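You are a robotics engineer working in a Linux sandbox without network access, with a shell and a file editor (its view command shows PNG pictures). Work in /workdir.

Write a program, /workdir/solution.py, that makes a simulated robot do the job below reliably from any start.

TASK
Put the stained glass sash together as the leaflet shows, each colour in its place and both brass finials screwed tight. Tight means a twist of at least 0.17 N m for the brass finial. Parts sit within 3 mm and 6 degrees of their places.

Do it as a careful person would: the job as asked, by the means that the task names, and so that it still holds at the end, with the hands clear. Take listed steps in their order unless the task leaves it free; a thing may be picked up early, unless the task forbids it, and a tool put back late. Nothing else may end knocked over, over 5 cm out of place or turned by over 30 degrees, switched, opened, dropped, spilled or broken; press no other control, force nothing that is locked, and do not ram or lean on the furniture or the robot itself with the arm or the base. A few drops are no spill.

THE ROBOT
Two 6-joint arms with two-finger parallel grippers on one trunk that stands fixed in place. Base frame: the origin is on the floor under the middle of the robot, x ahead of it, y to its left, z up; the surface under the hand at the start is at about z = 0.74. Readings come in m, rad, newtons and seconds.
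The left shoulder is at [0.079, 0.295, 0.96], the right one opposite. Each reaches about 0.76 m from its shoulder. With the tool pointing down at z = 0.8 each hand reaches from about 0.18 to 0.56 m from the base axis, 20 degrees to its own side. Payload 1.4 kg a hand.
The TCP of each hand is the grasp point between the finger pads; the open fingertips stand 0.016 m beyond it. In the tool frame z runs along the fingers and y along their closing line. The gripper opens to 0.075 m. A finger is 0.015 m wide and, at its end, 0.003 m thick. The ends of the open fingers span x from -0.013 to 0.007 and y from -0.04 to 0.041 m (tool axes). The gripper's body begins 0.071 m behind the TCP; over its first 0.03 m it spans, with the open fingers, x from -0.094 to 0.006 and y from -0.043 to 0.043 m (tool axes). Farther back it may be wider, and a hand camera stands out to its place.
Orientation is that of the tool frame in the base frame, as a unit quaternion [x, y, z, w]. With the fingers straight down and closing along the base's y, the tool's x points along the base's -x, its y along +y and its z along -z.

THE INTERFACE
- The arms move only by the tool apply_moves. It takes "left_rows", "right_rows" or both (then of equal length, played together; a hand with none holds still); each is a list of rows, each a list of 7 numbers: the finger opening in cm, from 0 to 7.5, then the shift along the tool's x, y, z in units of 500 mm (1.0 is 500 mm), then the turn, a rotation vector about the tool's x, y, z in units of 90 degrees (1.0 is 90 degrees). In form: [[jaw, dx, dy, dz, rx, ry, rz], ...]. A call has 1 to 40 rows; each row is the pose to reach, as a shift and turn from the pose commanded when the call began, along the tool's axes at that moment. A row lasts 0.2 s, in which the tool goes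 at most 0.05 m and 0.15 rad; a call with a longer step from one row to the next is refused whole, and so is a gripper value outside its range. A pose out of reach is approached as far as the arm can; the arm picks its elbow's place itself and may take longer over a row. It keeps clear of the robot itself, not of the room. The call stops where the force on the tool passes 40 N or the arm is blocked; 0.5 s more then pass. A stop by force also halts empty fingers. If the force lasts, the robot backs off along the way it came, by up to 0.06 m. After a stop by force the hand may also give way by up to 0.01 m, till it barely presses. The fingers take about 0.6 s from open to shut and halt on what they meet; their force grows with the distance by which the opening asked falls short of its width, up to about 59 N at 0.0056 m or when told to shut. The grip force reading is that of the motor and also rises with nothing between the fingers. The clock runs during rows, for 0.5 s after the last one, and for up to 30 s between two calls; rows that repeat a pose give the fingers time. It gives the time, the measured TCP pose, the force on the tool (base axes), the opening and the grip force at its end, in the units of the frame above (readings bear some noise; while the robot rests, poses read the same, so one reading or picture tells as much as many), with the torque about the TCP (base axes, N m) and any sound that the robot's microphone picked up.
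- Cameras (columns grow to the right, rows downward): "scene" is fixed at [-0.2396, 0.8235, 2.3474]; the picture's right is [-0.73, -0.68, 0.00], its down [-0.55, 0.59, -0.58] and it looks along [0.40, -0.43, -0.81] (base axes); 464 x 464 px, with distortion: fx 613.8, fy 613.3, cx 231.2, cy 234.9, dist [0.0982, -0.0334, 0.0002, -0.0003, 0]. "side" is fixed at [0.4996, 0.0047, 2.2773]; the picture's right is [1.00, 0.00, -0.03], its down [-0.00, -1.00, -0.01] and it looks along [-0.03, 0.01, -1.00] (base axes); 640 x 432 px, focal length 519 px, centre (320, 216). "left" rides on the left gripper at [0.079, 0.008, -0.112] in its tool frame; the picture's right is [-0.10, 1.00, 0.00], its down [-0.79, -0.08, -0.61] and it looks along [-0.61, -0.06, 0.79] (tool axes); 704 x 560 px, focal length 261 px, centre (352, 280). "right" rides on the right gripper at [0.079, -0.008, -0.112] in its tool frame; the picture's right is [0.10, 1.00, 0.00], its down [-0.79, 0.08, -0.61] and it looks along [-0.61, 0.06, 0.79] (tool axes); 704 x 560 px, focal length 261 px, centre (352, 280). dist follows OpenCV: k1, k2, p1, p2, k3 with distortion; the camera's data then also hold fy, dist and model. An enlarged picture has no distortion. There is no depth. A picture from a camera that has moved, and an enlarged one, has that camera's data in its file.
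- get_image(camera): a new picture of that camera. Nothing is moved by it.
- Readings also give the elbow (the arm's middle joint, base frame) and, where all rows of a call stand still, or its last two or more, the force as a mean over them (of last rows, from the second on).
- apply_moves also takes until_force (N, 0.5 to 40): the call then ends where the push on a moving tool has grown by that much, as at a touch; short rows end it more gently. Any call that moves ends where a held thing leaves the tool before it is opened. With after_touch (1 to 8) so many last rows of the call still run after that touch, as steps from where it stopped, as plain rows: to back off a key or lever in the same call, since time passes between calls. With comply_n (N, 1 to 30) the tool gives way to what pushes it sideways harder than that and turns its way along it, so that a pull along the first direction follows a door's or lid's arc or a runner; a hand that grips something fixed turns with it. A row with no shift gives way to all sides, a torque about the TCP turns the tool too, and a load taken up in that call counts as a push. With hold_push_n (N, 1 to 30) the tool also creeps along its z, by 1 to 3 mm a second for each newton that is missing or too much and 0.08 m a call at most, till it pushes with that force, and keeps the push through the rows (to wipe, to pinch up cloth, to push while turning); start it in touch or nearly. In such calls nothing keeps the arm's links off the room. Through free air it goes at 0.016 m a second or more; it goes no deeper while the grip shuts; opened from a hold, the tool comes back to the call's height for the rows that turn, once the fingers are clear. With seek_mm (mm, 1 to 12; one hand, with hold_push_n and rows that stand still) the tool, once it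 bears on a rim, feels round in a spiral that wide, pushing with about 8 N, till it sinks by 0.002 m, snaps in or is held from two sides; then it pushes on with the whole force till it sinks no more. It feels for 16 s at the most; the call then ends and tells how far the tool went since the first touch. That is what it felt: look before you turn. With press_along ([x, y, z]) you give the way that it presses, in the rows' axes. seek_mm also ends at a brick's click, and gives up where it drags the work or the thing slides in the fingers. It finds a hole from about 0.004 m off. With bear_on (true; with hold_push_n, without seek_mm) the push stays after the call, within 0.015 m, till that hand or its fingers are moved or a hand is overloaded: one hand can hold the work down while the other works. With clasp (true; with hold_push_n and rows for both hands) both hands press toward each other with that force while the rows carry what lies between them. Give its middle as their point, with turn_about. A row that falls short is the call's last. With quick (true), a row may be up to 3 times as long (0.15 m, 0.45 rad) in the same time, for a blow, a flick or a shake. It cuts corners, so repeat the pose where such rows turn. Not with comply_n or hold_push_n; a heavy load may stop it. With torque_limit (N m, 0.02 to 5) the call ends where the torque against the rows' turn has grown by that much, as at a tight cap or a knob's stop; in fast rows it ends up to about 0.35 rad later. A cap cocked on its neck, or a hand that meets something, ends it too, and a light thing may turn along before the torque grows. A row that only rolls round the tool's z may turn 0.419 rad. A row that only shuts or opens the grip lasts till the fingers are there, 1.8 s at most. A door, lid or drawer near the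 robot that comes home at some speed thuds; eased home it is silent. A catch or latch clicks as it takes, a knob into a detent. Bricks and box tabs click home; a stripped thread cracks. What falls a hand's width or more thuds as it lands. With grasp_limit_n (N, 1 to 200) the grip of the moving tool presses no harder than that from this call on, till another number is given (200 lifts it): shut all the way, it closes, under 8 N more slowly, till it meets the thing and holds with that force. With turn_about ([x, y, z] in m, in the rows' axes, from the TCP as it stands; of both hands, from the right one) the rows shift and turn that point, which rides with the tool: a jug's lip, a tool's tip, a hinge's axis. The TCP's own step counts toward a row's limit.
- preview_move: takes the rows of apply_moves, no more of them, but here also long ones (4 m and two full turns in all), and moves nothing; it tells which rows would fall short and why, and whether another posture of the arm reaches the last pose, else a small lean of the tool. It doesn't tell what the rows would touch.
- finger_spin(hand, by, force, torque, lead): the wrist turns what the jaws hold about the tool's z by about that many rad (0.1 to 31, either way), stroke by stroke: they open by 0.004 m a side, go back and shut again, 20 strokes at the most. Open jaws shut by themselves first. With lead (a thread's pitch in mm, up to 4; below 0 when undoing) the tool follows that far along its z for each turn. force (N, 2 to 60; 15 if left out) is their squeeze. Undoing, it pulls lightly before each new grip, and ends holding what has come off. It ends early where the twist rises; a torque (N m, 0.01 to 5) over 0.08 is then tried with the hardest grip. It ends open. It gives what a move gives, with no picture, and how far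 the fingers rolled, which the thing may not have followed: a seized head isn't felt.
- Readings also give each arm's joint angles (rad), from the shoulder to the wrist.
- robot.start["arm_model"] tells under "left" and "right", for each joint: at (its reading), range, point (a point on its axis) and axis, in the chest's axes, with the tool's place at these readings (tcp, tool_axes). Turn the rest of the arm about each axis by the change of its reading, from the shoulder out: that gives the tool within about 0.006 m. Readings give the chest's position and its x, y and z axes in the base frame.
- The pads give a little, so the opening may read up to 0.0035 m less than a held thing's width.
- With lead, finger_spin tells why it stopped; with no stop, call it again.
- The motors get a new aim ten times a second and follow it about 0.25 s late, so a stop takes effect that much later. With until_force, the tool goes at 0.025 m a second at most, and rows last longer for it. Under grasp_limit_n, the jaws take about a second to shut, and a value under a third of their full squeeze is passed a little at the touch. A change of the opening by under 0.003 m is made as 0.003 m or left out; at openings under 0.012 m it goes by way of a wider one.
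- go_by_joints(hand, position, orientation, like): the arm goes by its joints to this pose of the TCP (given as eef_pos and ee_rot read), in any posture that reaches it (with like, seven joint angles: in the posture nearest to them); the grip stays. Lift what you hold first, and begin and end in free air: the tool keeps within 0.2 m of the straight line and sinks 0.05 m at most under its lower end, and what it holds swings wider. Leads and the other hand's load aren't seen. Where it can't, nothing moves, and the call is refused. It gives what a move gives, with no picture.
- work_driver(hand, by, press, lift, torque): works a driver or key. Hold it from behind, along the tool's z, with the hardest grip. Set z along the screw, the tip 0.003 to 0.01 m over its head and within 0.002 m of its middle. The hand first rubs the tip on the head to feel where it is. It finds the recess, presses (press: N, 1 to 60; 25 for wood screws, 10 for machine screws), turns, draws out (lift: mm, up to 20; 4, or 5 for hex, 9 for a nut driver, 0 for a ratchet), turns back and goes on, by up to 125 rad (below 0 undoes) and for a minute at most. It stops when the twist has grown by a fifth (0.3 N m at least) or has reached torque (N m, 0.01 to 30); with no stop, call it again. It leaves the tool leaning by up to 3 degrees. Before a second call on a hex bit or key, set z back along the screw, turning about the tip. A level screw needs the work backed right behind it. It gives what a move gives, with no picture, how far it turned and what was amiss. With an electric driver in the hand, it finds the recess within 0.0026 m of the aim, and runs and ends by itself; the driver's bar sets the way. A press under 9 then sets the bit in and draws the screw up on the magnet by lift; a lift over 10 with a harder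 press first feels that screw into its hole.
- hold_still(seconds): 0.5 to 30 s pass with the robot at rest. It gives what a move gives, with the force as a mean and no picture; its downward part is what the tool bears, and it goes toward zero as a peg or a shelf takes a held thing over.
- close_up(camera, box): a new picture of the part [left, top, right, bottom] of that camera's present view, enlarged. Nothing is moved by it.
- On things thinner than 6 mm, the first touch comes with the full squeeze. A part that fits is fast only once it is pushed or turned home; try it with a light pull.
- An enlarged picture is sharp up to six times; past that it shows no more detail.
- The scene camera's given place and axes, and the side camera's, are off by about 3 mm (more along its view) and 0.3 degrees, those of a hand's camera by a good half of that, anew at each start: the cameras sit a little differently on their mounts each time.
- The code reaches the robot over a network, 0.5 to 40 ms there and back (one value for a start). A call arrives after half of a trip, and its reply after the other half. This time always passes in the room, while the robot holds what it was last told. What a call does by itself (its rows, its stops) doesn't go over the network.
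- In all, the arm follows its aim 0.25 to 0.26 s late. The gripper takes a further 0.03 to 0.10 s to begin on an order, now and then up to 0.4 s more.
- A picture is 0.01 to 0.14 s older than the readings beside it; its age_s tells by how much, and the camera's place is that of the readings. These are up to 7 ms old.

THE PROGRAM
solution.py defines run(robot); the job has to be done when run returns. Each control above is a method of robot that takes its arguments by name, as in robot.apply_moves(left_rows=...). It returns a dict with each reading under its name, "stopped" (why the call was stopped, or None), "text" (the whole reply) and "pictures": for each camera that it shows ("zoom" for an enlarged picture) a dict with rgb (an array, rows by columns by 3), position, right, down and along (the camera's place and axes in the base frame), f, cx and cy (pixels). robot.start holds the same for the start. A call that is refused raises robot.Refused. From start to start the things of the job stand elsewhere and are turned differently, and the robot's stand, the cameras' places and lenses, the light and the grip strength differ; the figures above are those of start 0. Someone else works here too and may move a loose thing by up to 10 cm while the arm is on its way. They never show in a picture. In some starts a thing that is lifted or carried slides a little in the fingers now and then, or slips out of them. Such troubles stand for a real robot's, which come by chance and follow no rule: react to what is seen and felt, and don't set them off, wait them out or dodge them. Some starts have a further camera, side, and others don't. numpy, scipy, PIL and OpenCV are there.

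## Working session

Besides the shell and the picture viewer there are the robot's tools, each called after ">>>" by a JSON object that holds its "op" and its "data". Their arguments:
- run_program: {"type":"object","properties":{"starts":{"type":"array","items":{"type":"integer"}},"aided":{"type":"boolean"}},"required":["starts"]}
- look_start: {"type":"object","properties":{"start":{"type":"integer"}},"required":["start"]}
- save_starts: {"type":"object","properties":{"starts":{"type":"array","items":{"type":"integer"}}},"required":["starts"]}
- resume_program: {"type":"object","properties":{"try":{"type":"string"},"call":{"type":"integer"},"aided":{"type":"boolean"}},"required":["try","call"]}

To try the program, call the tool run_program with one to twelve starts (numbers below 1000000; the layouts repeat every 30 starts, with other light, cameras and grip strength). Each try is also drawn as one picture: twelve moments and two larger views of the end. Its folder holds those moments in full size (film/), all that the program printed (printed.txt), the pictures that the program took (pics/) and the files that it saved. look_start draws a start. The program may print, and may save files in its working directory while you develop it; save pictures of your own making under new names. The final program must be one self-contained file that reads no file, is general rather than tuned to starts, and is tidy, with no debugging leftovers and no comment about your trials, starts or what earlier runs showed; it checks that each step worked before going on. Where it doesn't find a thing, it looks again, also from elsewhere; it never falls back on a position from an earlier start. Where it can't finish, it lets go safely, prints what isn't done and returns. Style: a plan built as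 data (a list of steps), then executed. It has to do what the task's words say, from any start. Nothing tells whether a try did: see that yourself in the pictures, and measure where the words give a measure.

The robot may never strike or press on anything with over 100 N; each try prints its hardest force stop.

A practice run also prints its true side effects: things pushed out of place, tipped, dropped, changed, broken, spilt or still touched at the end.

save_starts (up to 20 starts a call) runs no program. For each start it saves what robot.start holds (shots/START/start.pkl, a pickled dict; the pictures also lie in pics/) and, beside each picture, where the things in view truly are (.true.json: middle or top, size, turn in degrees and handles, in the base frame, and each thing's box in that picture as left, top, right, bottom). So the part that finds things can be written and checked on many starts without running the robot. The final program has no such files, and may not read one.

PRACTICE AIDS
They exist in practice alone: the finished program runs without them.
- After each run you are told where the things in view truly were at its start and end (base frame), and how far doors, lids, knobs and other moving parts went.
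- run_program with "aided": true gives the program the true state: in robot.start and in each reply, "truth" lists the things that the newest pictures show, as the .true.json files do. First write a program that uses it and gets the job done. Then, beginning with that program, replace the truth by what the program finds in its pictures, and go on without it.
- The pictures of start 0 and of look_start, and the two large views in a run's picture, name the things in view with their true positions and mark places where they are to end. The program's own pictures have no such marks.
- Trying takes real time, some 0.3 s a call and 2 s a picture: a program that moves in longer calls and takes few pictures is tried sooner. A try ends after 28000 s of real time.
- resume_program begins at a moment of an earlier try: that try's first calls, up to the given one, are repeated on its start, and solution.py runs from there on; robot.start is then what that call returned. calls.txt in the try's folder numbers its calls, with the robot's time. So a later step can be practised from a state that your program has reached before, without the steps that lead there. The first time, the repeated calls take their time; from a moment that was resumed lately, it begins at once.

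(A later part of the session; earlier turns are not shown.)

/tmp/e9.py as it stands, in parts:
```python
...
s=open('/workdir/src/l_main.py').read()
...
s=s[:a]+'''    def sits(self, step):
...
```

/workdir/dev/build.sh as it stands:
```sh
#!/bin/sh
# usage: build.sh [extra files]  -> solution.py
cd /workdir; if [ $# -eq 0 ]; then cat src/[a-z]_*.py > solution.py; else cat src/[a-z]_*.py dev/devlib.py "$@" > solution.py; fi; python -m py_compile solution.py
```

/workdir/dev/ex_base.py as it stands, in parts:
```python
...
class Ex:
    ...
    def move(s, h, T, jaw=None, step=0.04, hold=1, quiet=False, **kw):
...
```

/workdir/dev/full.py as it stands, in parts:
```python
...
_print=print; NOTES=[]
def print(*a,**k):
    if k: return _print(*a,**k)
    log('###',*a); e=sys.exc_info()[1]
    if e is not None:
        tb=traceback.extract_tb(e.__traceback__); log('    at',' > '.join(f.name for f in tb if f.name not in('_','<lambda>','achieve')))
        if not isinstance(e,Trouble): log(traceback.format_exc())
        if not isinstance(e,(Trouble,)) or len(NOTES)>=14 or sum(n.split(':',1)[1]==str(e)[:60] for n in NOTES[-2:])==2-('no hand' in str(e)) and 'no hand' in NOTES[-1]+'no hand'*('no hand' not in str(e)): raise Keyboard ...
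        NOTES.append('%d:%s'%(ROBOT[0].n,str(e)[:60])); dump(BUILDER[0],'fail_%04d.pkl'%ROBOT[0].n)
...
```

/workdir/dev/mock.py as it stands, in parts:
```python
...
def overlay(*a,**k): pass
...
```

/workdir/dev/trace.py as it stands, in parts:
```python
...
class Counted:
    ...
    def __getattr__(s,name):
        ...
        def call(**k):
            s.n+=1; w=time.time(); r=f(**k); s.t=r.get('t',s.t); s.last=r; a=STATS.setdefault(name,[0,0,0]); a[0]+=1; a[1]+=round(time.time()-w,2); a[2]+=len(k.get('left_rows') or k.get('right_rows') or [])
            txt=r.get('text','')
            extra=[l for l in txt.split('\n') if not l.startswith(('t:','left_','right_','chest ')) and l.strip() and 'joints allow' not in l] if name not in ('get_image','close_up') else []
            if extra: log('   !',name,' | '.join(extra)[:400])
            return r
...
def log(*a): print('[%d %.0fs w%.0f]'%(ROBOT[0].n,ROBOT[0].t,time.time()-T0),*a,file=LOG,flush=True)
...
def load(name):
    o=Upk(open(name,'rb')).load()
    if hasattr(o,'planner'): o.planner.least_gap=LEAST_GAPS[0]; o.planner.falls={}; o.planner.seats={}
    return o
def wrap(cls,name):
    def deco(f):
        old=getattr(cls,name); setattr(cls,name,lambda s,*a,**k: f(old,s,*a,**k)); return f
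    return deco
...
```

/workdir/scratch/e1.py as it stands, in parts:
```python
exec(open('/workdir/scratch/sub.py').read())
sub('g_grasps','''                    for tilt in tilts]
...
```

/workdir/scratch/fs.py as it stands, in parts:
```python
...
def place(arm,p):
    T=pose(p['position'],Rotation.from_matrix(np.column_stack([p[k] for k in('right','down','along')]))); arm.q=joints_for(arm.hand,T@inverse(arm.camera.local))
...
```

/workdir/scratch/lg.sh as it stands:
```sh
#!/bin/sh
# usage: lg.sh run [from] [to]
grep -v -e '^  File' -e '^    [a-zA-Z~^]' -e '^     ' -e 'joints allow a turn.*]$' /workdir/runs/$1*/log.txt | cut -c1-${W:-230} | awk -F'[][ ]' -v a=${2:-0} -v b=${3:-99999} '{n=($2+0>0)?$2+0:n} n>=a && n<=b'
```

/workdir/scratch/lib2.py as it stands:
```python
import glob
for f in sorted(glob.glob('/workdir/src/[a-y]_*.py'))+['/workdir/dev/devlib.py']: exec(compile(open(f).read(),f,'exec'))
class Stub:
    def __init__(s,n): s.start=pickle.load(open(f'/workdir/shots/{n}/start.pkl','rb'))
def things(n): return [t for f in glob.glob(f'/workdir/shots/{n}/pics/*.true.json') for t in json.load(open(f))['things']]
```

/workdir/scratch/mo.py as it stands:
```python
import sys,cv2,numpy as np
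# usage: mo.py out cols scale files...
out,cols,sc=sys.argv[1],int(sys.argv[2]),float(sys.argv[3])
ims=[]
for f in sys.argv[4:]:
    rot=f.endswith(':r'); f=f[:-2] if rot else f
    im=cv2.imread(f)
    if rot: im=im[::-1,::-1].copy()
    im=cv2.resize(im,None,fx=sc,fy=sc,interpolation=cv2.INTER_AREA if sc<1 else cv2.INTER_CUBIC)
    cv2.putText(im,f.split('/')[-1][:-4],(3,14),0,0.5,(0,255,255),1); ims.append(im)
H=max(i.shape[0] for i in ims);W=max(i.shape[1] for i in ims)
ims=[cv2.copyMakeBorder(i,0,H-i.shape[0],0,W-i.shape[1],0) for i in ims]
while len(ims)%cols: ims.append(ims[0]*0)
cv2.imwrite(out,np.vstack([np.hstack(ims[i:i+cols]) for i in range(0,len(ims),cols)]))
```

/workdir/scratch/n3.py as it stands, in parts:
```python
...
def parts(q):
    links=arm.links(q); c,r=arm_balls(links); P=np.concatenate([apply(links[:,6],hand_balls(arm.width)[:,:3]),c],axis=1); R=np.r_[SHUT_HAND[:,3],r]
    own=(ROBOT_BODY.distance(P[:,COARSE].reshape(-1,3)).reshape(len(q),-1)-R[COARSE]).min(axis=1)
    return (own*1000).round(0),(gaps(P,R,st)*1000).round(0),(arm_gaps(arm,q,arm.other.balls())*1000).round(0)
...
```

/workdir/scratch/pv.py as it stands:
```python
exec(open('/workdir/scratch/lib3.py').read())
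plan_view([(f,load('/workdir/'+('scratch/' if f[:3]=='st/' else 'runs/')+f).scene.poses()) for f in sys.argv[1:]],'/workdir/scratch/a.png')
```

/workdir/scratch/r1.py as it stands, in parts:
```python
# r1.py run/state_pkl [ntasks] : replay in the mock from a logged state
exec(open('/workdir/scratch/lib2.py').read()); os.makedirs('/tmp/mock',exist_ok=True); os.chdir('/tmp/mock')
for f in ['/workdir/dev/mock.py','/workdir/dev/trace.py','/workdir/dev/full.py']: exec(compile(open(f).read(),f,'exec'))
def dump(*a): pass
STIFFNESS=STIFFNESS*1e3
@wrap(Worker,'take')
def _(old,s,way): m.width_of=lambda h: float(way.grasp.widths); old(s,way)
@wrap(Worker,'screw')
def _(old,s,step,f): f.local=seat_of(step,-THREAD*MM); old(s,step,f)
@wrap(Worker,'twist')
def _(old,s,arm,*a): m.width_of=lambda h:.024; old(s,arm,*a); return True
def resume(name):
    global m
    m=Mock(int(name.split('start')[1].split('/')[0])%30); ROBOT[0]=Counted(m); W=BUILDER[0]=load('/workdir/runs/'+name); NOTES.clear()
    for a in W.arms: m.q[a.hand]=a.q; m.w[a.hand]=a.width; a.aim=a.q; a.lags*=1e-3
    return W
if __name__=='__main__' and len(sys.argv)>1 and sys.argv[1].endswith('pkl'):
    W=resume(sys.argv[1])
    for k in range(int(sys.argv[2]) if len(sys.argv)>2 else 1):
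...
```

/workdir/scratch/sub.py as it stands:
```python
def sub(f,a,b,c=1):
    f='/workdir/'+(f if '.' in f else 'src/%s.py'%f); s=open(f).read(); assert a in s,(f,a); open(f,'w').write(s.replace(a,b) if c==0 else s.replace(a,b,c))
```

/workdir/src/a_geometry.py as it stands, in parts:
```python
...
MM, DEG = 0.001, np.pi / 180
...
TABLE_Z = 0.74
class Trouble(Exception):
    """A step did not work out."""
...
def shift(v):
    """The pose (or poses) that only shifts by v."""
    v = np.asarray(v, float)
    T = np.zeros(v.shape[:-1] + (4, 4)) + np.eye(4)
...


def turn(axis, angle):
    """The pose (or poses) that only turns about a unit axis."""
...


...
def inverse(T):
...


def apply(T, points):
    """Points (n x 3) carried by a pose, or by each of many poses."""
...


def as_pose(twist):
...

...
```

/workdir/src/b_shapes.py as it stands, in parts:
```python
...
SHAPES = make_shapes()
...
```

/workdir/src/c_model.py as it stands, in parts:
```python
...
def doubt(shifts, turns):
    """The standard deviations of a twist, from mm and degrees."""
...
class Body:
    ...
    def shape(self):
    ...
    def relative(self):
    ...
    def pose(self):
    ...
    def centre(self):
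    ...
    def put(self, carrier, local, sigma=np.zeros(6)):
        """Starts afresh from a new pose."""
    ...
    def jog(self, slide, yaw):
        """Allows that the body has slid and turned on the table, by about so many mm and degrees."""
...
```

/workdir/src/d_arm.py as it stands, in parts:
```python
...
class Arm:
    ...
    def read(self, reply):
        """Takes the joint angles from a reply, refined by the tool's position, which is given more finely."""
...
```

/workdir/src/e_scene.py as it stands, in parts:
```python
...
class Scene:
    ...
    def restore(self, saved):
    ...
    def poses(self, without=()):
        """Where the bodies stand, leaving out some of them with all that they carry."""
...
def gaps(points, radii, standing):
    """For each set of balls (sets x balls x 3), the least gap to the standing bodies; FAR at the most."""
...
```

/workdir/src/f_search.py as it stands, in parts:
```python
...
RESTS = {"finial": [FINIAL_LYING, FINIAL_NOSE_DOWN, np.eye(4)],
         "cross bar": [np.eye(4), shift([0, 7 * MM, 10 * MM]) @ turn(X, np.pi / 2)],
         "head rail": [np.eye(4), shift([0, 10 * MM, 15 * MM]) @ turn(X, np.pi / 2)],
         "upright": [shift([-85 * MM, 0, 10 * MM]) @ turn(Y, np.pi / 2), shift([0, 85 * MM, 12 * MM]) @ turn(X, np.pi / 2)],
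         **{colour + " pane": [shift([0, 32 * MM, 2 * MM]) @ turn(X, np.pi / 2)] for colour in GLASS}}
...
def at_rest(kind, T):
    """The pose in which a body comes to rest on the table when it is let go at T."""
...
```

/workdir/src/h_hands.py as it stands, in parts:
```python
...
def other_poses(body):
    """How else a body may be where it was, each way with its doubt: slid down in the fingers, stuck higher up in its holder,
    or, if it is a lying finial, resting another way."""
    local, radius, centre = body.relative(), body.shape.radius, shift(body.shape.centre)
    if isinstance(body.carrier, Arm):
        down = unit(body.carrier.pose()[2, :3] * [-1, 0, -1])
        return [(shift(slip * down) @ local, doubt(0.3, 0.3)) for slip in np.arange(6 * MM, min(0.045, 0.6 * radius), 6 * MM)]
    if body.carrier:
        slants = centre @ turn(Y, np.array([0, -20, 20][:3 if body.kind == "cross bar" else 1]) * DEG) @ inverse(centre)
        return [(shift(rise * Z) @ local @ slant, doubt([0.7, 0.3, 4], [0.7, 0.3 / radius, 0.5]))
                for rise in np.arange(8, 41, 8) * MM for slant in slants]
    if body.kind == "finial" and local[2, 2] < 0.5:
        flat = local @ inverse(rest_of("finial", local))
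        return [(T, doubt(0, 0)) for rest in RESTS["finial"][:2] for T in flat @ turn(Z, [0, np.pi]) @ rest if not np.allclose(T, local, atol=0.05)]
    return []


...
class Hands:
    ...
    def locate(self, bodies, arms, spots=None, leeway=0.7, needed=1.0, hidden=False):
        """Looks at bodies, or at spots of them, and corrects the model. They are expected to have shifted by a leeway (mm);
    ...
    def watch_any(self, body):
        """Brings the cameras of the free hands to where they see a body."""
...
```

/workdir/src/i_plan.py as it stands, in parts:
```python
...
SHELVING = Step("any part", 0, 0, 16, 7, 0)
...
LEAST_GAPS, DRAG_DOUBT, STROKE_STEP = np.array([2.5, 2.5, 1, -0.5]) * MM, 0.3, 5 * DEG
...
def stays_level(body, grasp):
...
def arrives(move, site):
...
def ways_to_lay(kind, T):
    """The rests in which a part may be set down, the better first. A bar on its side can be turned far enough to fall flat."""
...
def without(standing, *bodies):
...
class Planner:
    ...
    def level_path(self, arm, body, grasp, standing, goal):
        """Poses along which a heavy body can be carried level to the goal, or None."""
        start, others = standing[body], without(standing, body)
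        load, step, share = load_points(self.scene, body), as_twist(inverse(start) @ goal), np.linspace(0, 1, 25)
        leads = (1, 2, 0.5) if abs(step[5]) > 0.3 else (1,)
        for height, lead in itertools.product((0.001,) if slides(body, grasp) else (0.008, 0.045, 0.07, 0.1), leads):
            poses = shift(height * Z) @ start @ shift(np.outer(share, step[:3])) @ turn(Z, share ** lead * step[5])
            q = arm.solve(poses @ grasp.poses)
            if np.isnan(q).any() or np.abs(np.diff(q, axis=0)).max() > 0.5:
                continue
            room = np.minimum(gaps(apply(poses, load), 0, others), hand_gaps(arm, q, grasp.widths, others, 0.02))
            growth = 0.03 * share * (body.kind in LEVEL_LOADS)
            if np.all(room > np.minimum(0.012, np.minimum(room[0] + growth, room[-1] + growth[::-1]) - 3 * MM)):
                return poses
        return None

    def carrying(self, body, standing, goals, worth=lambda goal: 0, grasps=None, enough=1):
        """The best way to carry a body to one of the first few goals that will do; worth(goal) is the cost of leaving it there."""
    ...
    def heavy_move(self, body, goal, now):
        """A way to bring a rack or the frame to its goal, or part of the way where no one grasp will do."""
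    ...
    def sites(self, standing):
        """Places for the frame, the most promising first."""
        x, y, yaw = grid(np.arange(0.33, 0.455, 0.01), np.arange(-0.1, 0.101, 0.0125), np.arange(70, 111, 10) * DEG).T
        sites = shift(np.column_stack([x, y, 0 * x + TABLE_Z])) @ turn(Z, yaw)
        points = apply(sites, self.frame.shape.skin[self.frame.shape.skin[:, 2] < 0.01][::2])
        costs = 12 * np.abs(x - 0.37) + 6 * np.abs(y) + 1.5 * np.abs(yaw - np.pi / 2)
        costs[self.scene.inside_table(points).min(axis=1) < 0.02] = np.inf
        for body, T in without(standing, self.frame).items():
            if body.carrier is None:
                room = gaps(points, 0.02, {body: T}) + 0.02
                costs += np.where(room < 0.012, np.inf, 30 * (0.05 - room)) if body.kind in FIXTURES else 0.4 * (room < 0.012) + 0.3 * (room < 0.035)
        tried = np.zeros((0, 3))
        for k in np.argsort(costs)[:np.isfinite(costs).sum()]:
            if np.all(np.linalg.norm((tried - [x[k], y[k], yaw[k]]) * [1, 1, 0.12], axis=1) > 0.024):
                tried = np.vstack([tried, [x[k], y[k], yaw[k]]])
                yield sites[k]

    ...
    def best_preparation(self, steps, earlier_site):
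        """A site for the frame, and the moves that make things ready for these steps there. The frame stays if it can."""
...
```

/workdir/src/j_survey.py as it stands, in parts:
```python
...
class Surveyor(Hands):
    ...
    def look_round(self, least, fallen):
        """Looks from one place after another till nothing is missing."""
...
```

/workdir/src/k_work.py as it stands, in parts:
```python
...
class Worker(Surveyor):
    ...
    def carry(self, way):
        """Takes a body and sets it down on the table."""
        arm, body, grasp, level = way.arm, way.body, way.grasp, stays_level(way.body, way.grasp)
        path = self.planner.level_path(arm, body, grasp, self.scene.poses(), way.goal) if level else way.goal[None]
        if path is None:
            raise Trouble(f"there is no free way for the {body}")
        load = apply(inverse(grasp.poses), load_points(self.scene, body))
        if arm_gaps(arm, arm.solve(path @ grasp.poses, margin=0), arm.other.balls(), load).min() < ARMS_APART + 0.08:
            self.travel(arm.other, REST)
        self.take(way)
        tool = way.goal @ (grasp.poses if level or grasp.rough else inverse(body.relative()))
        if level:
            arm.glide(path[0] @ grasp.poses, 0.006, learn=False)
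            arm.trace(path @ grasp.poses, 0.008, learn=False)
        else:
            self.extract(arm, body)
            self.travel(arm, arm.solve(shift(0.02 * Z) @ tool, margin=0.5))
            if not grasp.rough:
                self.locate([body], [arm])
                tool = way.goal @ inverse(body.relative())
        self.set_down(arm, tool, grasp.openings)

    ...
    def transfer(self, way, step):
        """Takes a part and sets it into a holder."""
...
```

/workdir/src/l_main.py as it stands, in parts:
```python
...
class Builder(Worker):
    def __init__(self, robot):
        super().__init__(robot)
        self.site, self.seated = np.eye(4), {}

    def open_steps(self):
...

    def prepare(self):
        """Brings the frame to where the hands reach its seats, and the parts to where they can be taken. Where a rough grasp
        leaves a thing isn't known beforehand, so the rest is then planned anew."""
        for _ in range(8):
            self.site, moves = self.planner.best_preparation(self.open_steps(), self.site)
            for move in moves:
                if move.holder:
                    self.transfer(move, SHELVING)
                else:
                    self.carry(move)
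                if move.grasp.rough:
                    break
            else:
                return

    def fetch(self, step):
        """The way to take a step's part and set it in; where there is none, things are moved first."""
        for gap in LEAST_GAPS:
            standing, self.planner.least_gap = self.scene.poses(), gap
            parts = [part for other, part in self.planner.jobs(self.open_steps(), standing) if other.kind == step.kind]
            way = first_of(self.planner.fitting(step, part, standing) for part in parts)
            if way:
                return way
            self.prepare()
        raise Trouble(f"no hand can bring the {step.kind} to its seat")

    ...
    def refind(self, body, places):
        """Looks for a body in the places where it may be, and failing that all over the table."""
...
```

View /workdir/scratch/a.png

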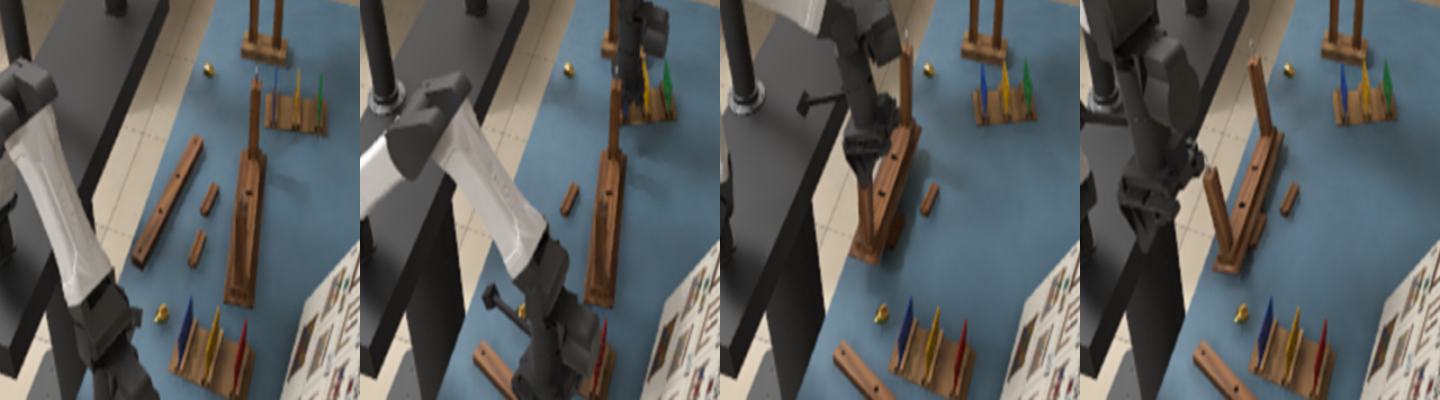

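```bash
cd /workdir && export OMP_NUM_THREADS=1 && cat > /tmp/e.py <<'EOF'
exec(open('/workdir/scratch/sub.py').read())
sub('h_hands','''    or, if it is a lying finial, resting another way."""
''','''    leaning on something that lies under it (the frame), or resting another way (a lying finial)."""
''')
sub('h_hands','''    if body.kind == "finial" and local[2, 2] < 0.5:
''','''    if body.kind == "frame":
        level, corner = at_rest("frame", local), body.shape.box.max(axis=0)
        return [(level @ shift(-side * corner * edge) @ turn(np.cross(edge, Z), side * angle * DEG) @ shift(side * corner * edge), doubt(2, [3, 1, 0]))
                for edge, angles in ((Y, (7, 15, 23)), (X, (3, 5))) for angle in angles for side in (-1, 1)]
    if body.kind == "finial" and local[2, 2] < 0.5:
''')
sub('k_work','''        arm, body, grasp, level = way.arm, way.body, way.grasp, stays_level(way.body, way.grasp)
''','''        arm, body, grasp, level = way.arm, way.body, way.grasp, stays_level(way.body, way.grasp)
''')
sub('l_main','''                if move.holder:
                    self.transfer(move, SHELVING)
                else:
''','''                if move.holder:
                    self.transfer(move, SHELVING)
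                elif move.body is self.frame:
                    self.move_frame(move)
                else:
''')
sub('l_main','''    def prepare(self):
''','''    def move_frame(self, way):
        """Carries the frame. If it comes to lean on something, takes it back and looks which part has strayed."""
        start = self.frame.pose()
        self.carry(way)
        if self.frame.pose()[2, 3] > TABLE_Z + 4 * MM:
            self.carry(way._replace(goal=at_rest("frame", start)))
            for part in [body for body in self.scene.bodies if body.kind in RESTS and not body.carrier]:
                self.locate([part], self.watch_any(part), leeway=1.5)
            raise Trouble("the frame didn't come to stand level")

    def prepare(self):
''')
EOF
python /tmp/e.py; sh dev/build.sh; cat > scratch/u11.py <<'EOF'
import sys; sys.argv=sys.argv[:1]
exec(open('/workdir/scratch/r1.py').read())
_print(SHAPES['frame'].box.min(0),SHAPES['frame'].box.max(0),list(RESTS))
for n in ('0115','0119'):
    W=resume('041_start425/fail_0115.pkl'); scene,saved,bodies,views=load('/workdir/runs/041_start425/loc_%s.pkl'%n)
    W.scene=scene; scene.restore(saved); it=iter(views); W.picture=lambda *a,**k: next(it)
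    _print([ (round(T[2,3],4),round(np.degrees(np.arccos(T[2,2])))) for T,_ in other_poses(bodies[0])])
    try: W.locate(bodies,[v.camera.carrier for v in views],leeway=1)
    except Lost as e: _print(e)
    _print(bodies[0].centre()*1000,bodies[0].pose()[2].round(4).tolist())
EOF
python scratch/u11.py 2>&1 | tail -12 | cut -c1-250; grep -n "def doubt" -A4 src/*.py | cut -c1-200; grep -n "def put" -A22 src/c_model.py | cut -c1-180
```

```text
[-0.16 -0.04  0.  ] [0.16 0.04 0.2 ] ['finial', 'cross bar', 'head rail', 'upright', 'red pane', 'green pane', 'blue pane', 'yellow pane']
[(np.float64(0.7443), 7), (np.float64(0.7443), 7), (np.float64(0.7491), 15), (np.float64(0.7491), 15), (np.float64(0.7537), 23), (np.float64(0.7537), 23), (np.float64(0.7485), 3), (np.float64(0.7485), 3), (np.float64(0.7542), 5), (np.float64(0.7542),
[0 0s w0]   look r frame 0.60 d[0. 0. 0. 0. 0. 0.]
[325.46  -0.16 837.5 ] [0.0, 0.0, 1.0, 0.74]
[(np.float64(0.7443), 7), (np.float64(0.7443), 7), (np.float64(0.7491), 15), (np.float64(0.7491), 15), (np.float64(0.7537), 23), (np.float64(0.7537), 23), (np.float64(0.7485), 3), (np.float64(0.7485), 3), (np.float64(0.7542), 5), (np.float64(0.7542),
[0 0s w0]   look lr frame 0.60 d[0. 0. 0. 0. 0. 0.]
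[325.46  -0.16 837.5 ] [0.0, 0.0, 1.0, 0.74]
src/c_model.py:25:def doubt(shifts, turns):
src/c_model.py-26-    """The standard deviations of a twist, from mm and degrees."""
src/c_model.py-27-    return np.r_[np.broadcast_to(shifts, 3) * MM, np.broadcast_to(turns, 3) * DEG]
src/c_model.py-28-
src/c_model.py-29-
58:    def put(self, carrier, local, sigma=np.zeros(6)):
59-        """Starts afresh from a new pose."""
60-        self.carrier, self.local = carrier, local
61-        self.filter.fade(self.places, 0, np.diag(np.square(sigma)))
62-
63-    def loosen(self, sigma, pivot=None):
64-        """Allows that the body has moved, by a twist about its centre or about a pose given in its axes."""
65-        spread = adjoint(as_pose(self.filter.mean[self.places]) @ (shift(self.shape.centre) if pivot is None else pivot)) * sigma
66-        self.filter.fade(self.places, 1, spread @ spread.T)
67-
68-    def jog(self, slide, yaw):
69-        """Allows that the body has slid and turned on the table, by about so many mm and degrees."""
70-        self.loosen(doubt([slide, slide, 0.02], [0.01, 0.01, yaw]), inverse(self.pose()) @ shift(self.centre()))
71-
72-    def rides_on(self, other):
73-        return self is other or isinstance(self.carrier, Body) and self.carrier.rides_on(other)
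74-
75-
76-# ---------------------------------------------------------------------------------------------------------------------
77-# Seeing: the edges of the bodies are looked for near where the model has them, from coarse to fine.
78-
79-SEEN_WELL, SEEN_AT_ALL, FINEST = 0.24, 0.15, 0.8
80-
```

```bash
cd /workdir && export OMP_NUM_THREADS=1 && cat scratch/lib3.py | cut -c1-200 | head; cat > scratch/u11.py <<'EOF'
exec(open('/workdir/scratch/lib3.py').read()); os.chdir('/tmp/mock')
for n in ('0115','0119'):
    W=load('/workdir/runs/041_start425/fail_0115.pkl'); scene,saved,bodies,views=load('/workdir/runs/041_start425/loc_%s.pkl'%n)
    W.scene=scene; scene.restore(saved); it=iter(views); W.picture=lambda *a,**k: next(it)
    try: W.locate(bodies,[v.camera.carrier for v in views],leeway=1)
    except Lost as e: print(e)
    print(bodies[0].centre()*1000,bodies[0].pose()[2].round(4).tolist()); overlay(scene,views[0],'/tmp/mock/ov%s.jpg'%n)
EOF
python scratch/u11.py 2>&1 | tail -12 | cut -c1-250; python scratch/mo.py scratch/a.png 2 0.8 /tmp/mock/ov0115.jpg /tmp/mock/ov0119.jpg
```

```text
exec(open('/workdir/scratch/lib2.py').read()); os.makedirs('/tmp/mock',exist_ok=True); os.chdir('/tmp/mock')
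exec(compile(open('/workdir/dev/trace.py').read(),'trace','exec'))
class Dummy: n=0;t=0
ROBOT[0]=Dummy()
[0 0s w4]   look r frame 0.12/0.12/0.12/0.12/0.69 d[  3.    1.8   8.  -13.    0.1  -1.3]
[301.68   3.12 843.  ] [0.0014, -0.2252, 0.9743, 0.748]
[0 0s w10]   look lr frame 0.13/0.12/0.14/0.11/0.67 d[  2.4   2.2   7.9 -13.    0.1  -1.3]
[301.29   2.46 842.9 ] [0.0011, -0.2248, 0.9744, 0.7479]
```

View /workdir/scratch/a.png

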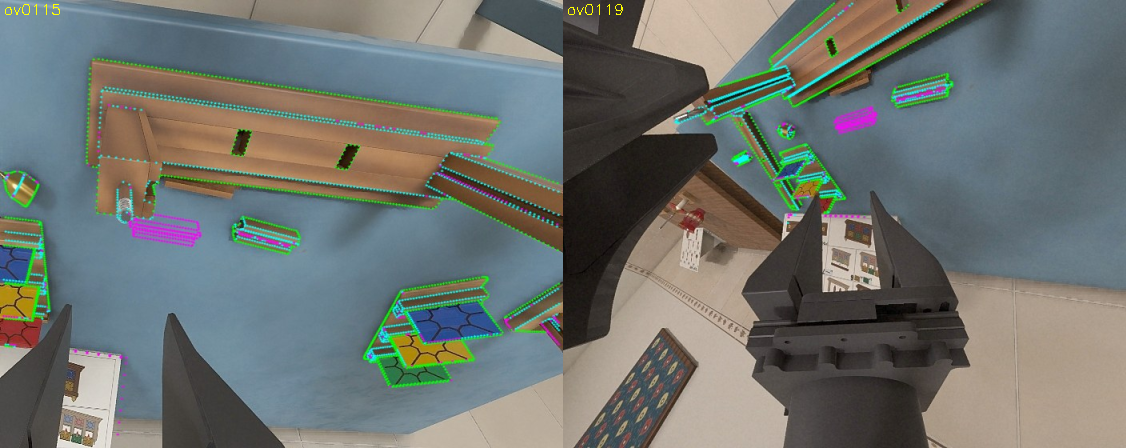

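```bash
cd /workdir && export OMP_NUM_THREADS=1 && grep -n "def as_pose" -A8 src/a_geometry.py | cut -c1-170; cat > /tmp/e.py <<'EOF'
exec(open('/workdir/scratch/sub.py').read())
s=open('/workdir/src/l_main.py').read(); a=s.index('    def move_frame'); b=s.index('    def fetch')
s=s[:a]+'''    def frame_leans(self):
        return self.frame.pose()[2, 3] > TABLE_Z + 4 * MM

    def free_frame(self):
        """Takes a frame that leans on something back to where it last stood level, and looks which part has strayed."""
        way = self.planner.heavy_move(self.frame, self.stand, self.scene.poses())
        if not way:
            raise Trouble("the frame leans on something")
        self.carry(way)
        for part in [body for body in self.scene.bodies if body.kind in RESTS and not body.carrier]:
            self.refind(part, [(None, part.relative())])
        self.look_round(0, True)

    def prepare(self):
        """Brings the frame to where the hands reach its seats, and the parts to where they can be taken. Where a rough grasp
        leaves a thing isn't known beforehand, so the rest is then planned anew."""
        for _ in range(8):
            if self.frame_leans():
                self.free_frame()
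            self.stand = at_rest("frame", self.frame.pose())
            self.site, moves = self.planner.best_preparation(self.open_steps(), self.site)
            for move in moves:
                if move.holder:
                    self.transfer(move, SHELVING)
                else:
                    self.carry(move)
                if move.grasp.rough or self.frame_leans():
                    break
            else:
                return

'''+s[b:]
open('/workdir/src/l_main.py','w').write(s)
sub('l_main','self.site, self.seated = np.eye(4), {}','self.site, self.stand, self.seated = np.eye(4), np.eye(4), {}')
sub('i_plan','''shift(np.outer(share, step[:3])) @ turn(Z, share ** lead * step[5])''','''as_pose(np.hstack([np.outer(share, step[:3]), np.outer(share ** lead, step[3:])]))''')
EOF
python /tmp/e.py; sh dev/build.sh; grep -e CARRY -e '###' -e TASK -e 'site' -e LOST -e '  !' runs/041_start400/log.txt | cut -c1-130 | head -34; python scratch/pv.py 041_start400/$(cd runs/041_start400; ls fail*|head -1)
```

```text
72:def as_pose(twist):
73-    return pose(twist[:3], Rotation.from_rotvec(twist[3:]))
74-
75-
76-def as_twist(T):
77-    return np.r_[T[:3, 3], Rotation.from_matrix(T[:3, :3]).as_rotvec()]
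78-
79-
80-def adjoint(T):
[0 0s w1] TASK 0 find the parts
[45 88s w380] TASK 1 bring the frame and the parts in reach
[45 88s w419] site (37,-6,90) bad 0.01 5s croL~ croL heaR finL~ fraL!
[45 88s w419] CARRY cross bar to (42,40,-15)
[59 121s w458] site (37,-6,90) bad 0.01 3s croR heaL finL~ fraL!
[59 121s w458] CARRY cross bar to (38,-52,-0)
[77 154s w489] CARRY head rail to (48,48,-36)
[92 178s w518] CARRY finial to (38,17,83)
[106 205s w563] site (37,-6,90) bad 0.01 2s fraL!
[106 205s w563] CARRY frame to (37,-6,90)
[122 236s w601] TASK 2 set in the upright at -43.7 mm
[165 308s w752] TASK 3 set in the upright at 43.7 mm
[199 356s w826] TASK 4 set in the blue pane at 87.4 mm
[235 412s w904] TASK 5 set in the red pane at 0 mm
[269 482s w1035] TASK 6 set in the blue pane at -87.4 mm
[269 482s w1043] site (38,-6,-268) bad 1.01 2s 
[269 482s w1048] site (37,-6,90) bad 1.01 2s fraL
[269 482s w1052] site (37,-4,90) bad 1.01 2s fraL
[269 482s w1055] site (37,-1,90) bad 1.01 2s fraL
[269 482s w1058] site (37,-6,90) bad 1.01 2s fraL
[269 482s w1060] site (40,-4,90) bad 1.01 2s fraL
[269 482s w1067] site (40,-6,90) bad 2.01 2s fraL
[269 482s w1080] site (40,-1,90) bad 1.01 3s finR~ fraL
[269 482s w1090] site (38,-6,-268) bad 1.01 2s 
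[269 482s w1098] site (38,-6,-268) bad 1.01 2s 
[269 482s w1111] site (37,-4,90) bad 1.01 2s fraL
[269 482s w1121] site (37,-1,90) bad 1.01 2s fraL
[269 482s w1131] site (37,-6,90) bad 1.01 2s fraL
[269 482s w1138] site (40,-4,90) bad 1.01 2s fraL
[269 482s w1146] site (40,-6,90) bad 2.01 2s fraL
[269 482s w1157] site (40,-1,90) bad 1.01 2s finR~ fraL
[269 482s w1164] site (38,-6,-268) bad 1.01 2s 
[269 482s w1172] site (38,-6,-268) bad 1.01 2s 
[269 482s w1182] site (37,-4,90) bad 1.01 2s fraL
```

View /workdir/scratch/a.png

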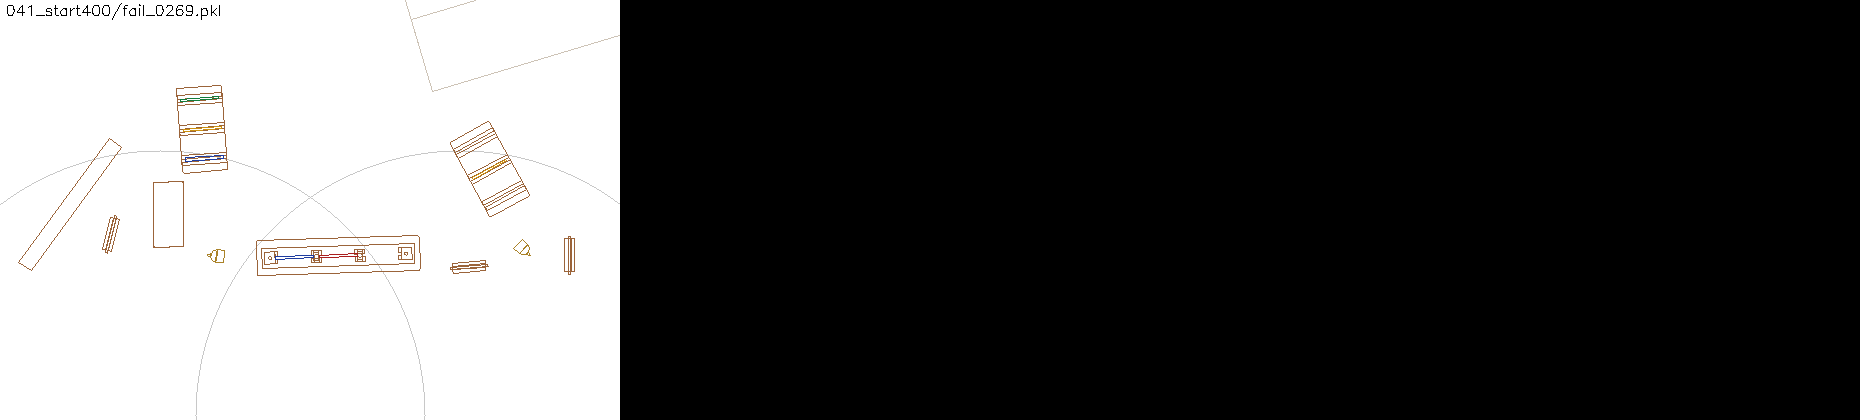

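```bash
cd /workdir && export OMP_NUM_THREADS=1 && cat > /tmp/e.py <<'EOF'
exec(open('/workdir/scratch/sub.py').read())
sub('i_plan','''as_pose(np.hstack([np.outer(share, step[:3]), np.outer(share ** lead, step[3:])]))''','''[as_pose(step * np.repeat([gone, gone ** lead], 3)) for gone in share]''')
sub('i_plan','''        costs = 12 * np.abs(x - 0.37) + 6 * np.abs(y) + 1.5 * np.abs(yaw - np.pi / 2)
''','''        costs = 12 * np.abs(x - 0.37) + 6 * np.abs(y) + 1.5 * np.abs(yaw - np.pi / 2) + self.random.uniform(0, 2 * self.variety, len(x))
''')
sub('l_main','''        """The way to take a step's part and set it in; where there is none, things are moved first."""
        for gap in LEAST_GAPS:
''','''        """The way to take a step's part and set it in; where there is none, things are moved first. Only then may
        a like part from another holder take its place."""
        for prepared, gap in enumerate(LEAST_GAPS):
''')
sub('l_main','''for part in parts)
            if way:''','''for part in parts if prepared or part.carrier is parts[0].carrier)
            if way:''')
sub('l_main','''self.site, self.stand, self.seated = np.eye(4), np.eye(4), {}''','''self.site, self.stand, self.seated = np.eye(4), np.eye(4), {}''')
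EOF
python /tmp/e.py; sh dev/build.sh; sed -i 's/^def resume(name):/NOABORT=len(sys.argv)>3\nif NOABORT: print=lambda *a,**k: _print(*a,**k) if k else log("###",*a)\ndef resume(name):/' scratch/r1.py
(python scratch/r1.py 041_start400/state_0199.pkl 15 > scratch/out_a.txt 2>&1 &); timeout 560 python scratch/r1.py 041_start400/fail_0269.pkl 13 x > scratch/out_b.txt 2>&1; grep -e CARRY -e '###' -e 'TASK 18' -e site -e Error scratch/out_a.txt | cut -c1-120 | tail; echo; grep -e CARRY -e '###' -e 'TASK 18' -e 'site.*bad 0' -e Error scratch/out_b.txt | cut -c1-120 | tail -14; echo; grep -A1 -e '###' runs/041_start406/log.txt | grep -v '^--' | cut -c1-250
```

```text
[0 0s w5] site (38,-6,-268) bad 0.0 1s bloL racL~ racL
[0 0s w5] CARRY block to (52,-10,20)
[15 0s w7] CARRY rack to (56,21,-266)
[28 0s w8] site (38,-6,-268) bad 0.0 1s racL
[28 0s w8] CARRY rack to (51,21,-251)
[433 0s w31] TASK 18 put the racks back and clear the hands
[433 0s w31] CARRY rack to (63,22,-254)
[447 0s w32] CARRY block to (46,28,-269)

[0 0s w59] ### Couldn't set in the blue pane at -87.4 mm yet: no hand can bring the blue pane to its seat.
[0 0s w79] site (36,-8,90) bad 0.0 2s bloL finL fraL racL~ racL
[0 0s w79] CARRY block to (52,-6,31)
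[15 0s w81] CARRY finial to (45,30,-144)
[29 0s w81] CARRY frame to (36,-8,90)
[42 0s w82] CARRY rack to (56,21,-266)
[55 0s w89] site (36,5,90) bad 0.0 1s racL fraR
[55 0s w89] CARRY rack to (51,21,-251)
[68 0s w90] CARRY frame to (36,5,90)
[418 0s w112] TASK 18 put the racks back and clear the hands
[418 0s w112] CARRY rack to (63,22,-254)
[433 0s w112] CARRY block to (46,28,-269)

[54 102s w345] ### Couldn't bring the frame and the parts in reach yet: the finial isn't where it was.
[54 102s w345]     at prepare > carry > take > locate
[89 194s w512] ### Couldn't bring the frame and the parts in reach yet: the right hand was stopped: stopped in row 37 (right hand): the held thing left the tool; the commanded pose is now the measured one.
[89 194s w512]     at prepare > carry > travel > follow > send
[127 258s w595] ### Couldn't bring the frame and the parts in reach yet: the left hand was stopped: stopped in row 1 (left hand): the force on the tool passed its limit at 40 N (the readings are from after the stop); the commanded pose is now the mea
[127 258s w595]     at prepare > carry > take > grip > send
[133 271s w614] ### Couldn't bring the frame and the parts in reach yet: the left hand can't reach that far.
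[133 271s w614]     at prepare > carry > take > glide > trace
[213 419s w825] ### Couldn't set in the upright at 43.7 mm yet: the left hand was stopped: stopped in row 24 (left hand): the held thing left the tool; the commanded pose is now the measured one.
[213 419s w825]     at install > transfer > insert > travel > follow > send
```

```bash
cd /workdir && export OMP_NUM_THREADS=1; sh scratch/lg.sh 041_start406 112 150 | cut -c1-200 | head -40; python scratch/pv.py 041_start406/fail_0127.pkl
```

```text
[112 236s w571]   width 19.8 force 13
[120 245s w583]   look l rack 0.61 d[ 0.3  0.7 -0.   0.   0.   0. ]
[120 245s w583]   down at (50,23,87)
[120 245s w583] CARRY cross bar to (44,8,-83)
[120 245s w583] take cross bar left hand grasp [ -1.  -5.  23.   2. 168.  25.] rough at [65.7 27.2 74.7]
[123 254s w591]   look l cross bar 0.59 d[-0.  -0.4 -0.   0.   0.   0. ]
[125 255s w593]   look l cross bar 0.53 d[-0.2 -0.1 -0.   0.   0.   0.2]
[126 257s w594]   settle 0 [-0.63 -0.55 -1.29] -> [-0.63 -0.55 -1.29] [-0.03  0.04  0.11]
[127 258s w595]    ! apply_moves stops so far: 1, the hardest at 40 N | stopped in row 1 (left hand): the force on the tool passed its limit at 40 N (the readings are from after the stop); the command
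[127 258s w595] ### Couldn't bring the frame and the parts in reach yet: the left hand was stopped: stopped in row 1 (left hand): the force on the tool passed its limit at 40 N (the readings are from 
[127 258s w595]     at prepare > carry > take > grip > send
[128 259s w596]    ! apply_moves stops so far: 1, the hardest at 40 N
[129 260s w597]    ! apply_moves stops so far: 1, the hardest at 40 N
[129 260s w604] site (37,-1,-260) bad 0.0 1s croL~ fraR
[129 260s w604] CARRY cross bar to (46,-4,-80)
[129 260s w604] take cross bar left hand grasp [ -7.  -6.  20. -48. 133.  18.] rough at [65.7 27.2 74.7]
[130 263s w605]    ! go_by_joints stops so far: 1, the hardest at 40 N
[131 267s w608]    ! apply_moves stops so far: 1, the hardest at 40 N
[132 271s w611]    ! apply_moves stops so far: 1, the hardest at 40 N
[133 271s w614]   look l cross bar 0.04/0.60 d[ 2.3 12.9  0.   0.   0.  -0.1]
[133 271s w614] ### Couldn't bring the frame and the parts in reach yet: the left hand can't reach that far.
[133 271s w614]     at prepare > carry > take > glide > trace
[133 271s w621] site (37,-1,-260) bad 0.0 2s fraR croL~
[133 271s w621] CARRY frame to (37,-1,-260)
[134 278s w624]    ! apply_moves stops so far: 1, the hardest at 40 N
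[134 278s w624] take frame right hand grasp [-134.    0.  140.   98.   98.  -45.]  at [53.9 -1.5 83.7]
[135 281s w627]    ! apply_moves stops so far: 1, the hardest at 40 N
[136 281s w628]   look r frame 0.70 d[-0.1  0.2  0.   0.   0.  -0. ]
[137 283s w629]    ! apply_moves stops so far: 1, the hardest at 40 N
[138 283s w630]   look r frame 0.67 d[-0.6 -0.  -0.   0.   0.   0.1]
[139 284s w631]    ! apply_moves stops so far: 1, the hardest at 40 N
[140 285s w632]    ! apply_moves stops so far: 1, the hardest at 40 N
[141 286s w632]    ! apply_moves stops so far: 1, the hardest at 40 N
[142 286s w633]    ! apply_moves stops so far: 1, the hardest at 40 N
[143 287s w633]    ! apply_moves stops so far: 1, the hardest at 40 N
[143 287s w633]   settle 4 [ 1.4  -3.12  0.77] -> [ 0.38 -0.24  1.43] [ 0.16 -0.2  -0.06]
[144 289s w635]    ! apply_moves stops so far: 1, the hardest at 40 N
[144 289s w635]   width 26.8 force 59
[145 290s w637]    ! apply_moves stops so far: 1, the hardest at 40 N
[146 297s w647]    ! apply_moves stops so far: 1, the hardest at 40 N
```

View /workdir/scratch/a.png

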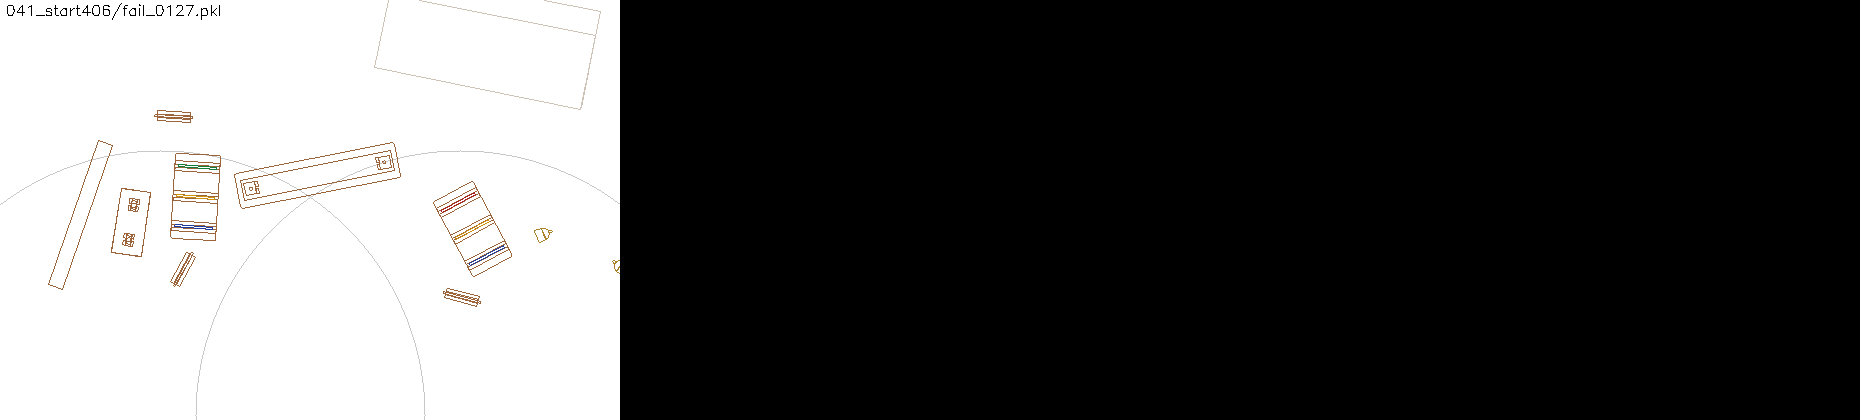

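```bash
cd /workdir && sed -i "s/and 'joints allow' not in l\]/and 'joints allow' not in l and 'stops so far' not in l]/" dev/trace.py && cat > dev/under.py <<'EOF'
import os
UPTO=3
@wrap(Worker,'carry')
def _(old,s,way):
    if way.body is s.frame and not getattr(s,'planted',0) and arrives(way,s.site):
        s.planted=1; rg=np.random.default_rng(int(os.getcwd()[-3:]) if os.getcwd()[-1].isdigit() else 0); now=s.scene.poses()
        parts=[b for b in s.scene.bodies if b.kind in('cross bar','finial')]
        for k in rg.permutation(len(parts)):
            part=parts[k]; rest=ways_to_lay(part.kind,now[part])[0]
            goals=np.array([at_rest(part.kind,way.goal@shift([rg.uniform(-.13,.13),rg.uniform(-.035,.035),0])@turn(Z,rg.uniform(0,7))@rest) for _ in range(30)])
            goals=goals[gaps(apply(goals,part.shape.skin),0,without(now,part))>.01]
            move=len(goals) and s.planner.carrying(part,now,goals)
            if move and not move.grasp.rough:
                T=part.pose(); old(s,move); log('PLANTED',part,(inverse(way.goal)@part.pose())[:2,3].round(3)); part.put(None,T); part.jog(1,1); break
    old(s,way)
@wrap(Builder,'free_frame')
def _(old,s): log('FREE',s.frame.pose()[2].round(3)); old(s); log('FREED')
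EOF
sh dev/build.sh dev/trace.py dev/full.py dev/under.py
```

```text
(no output)
```

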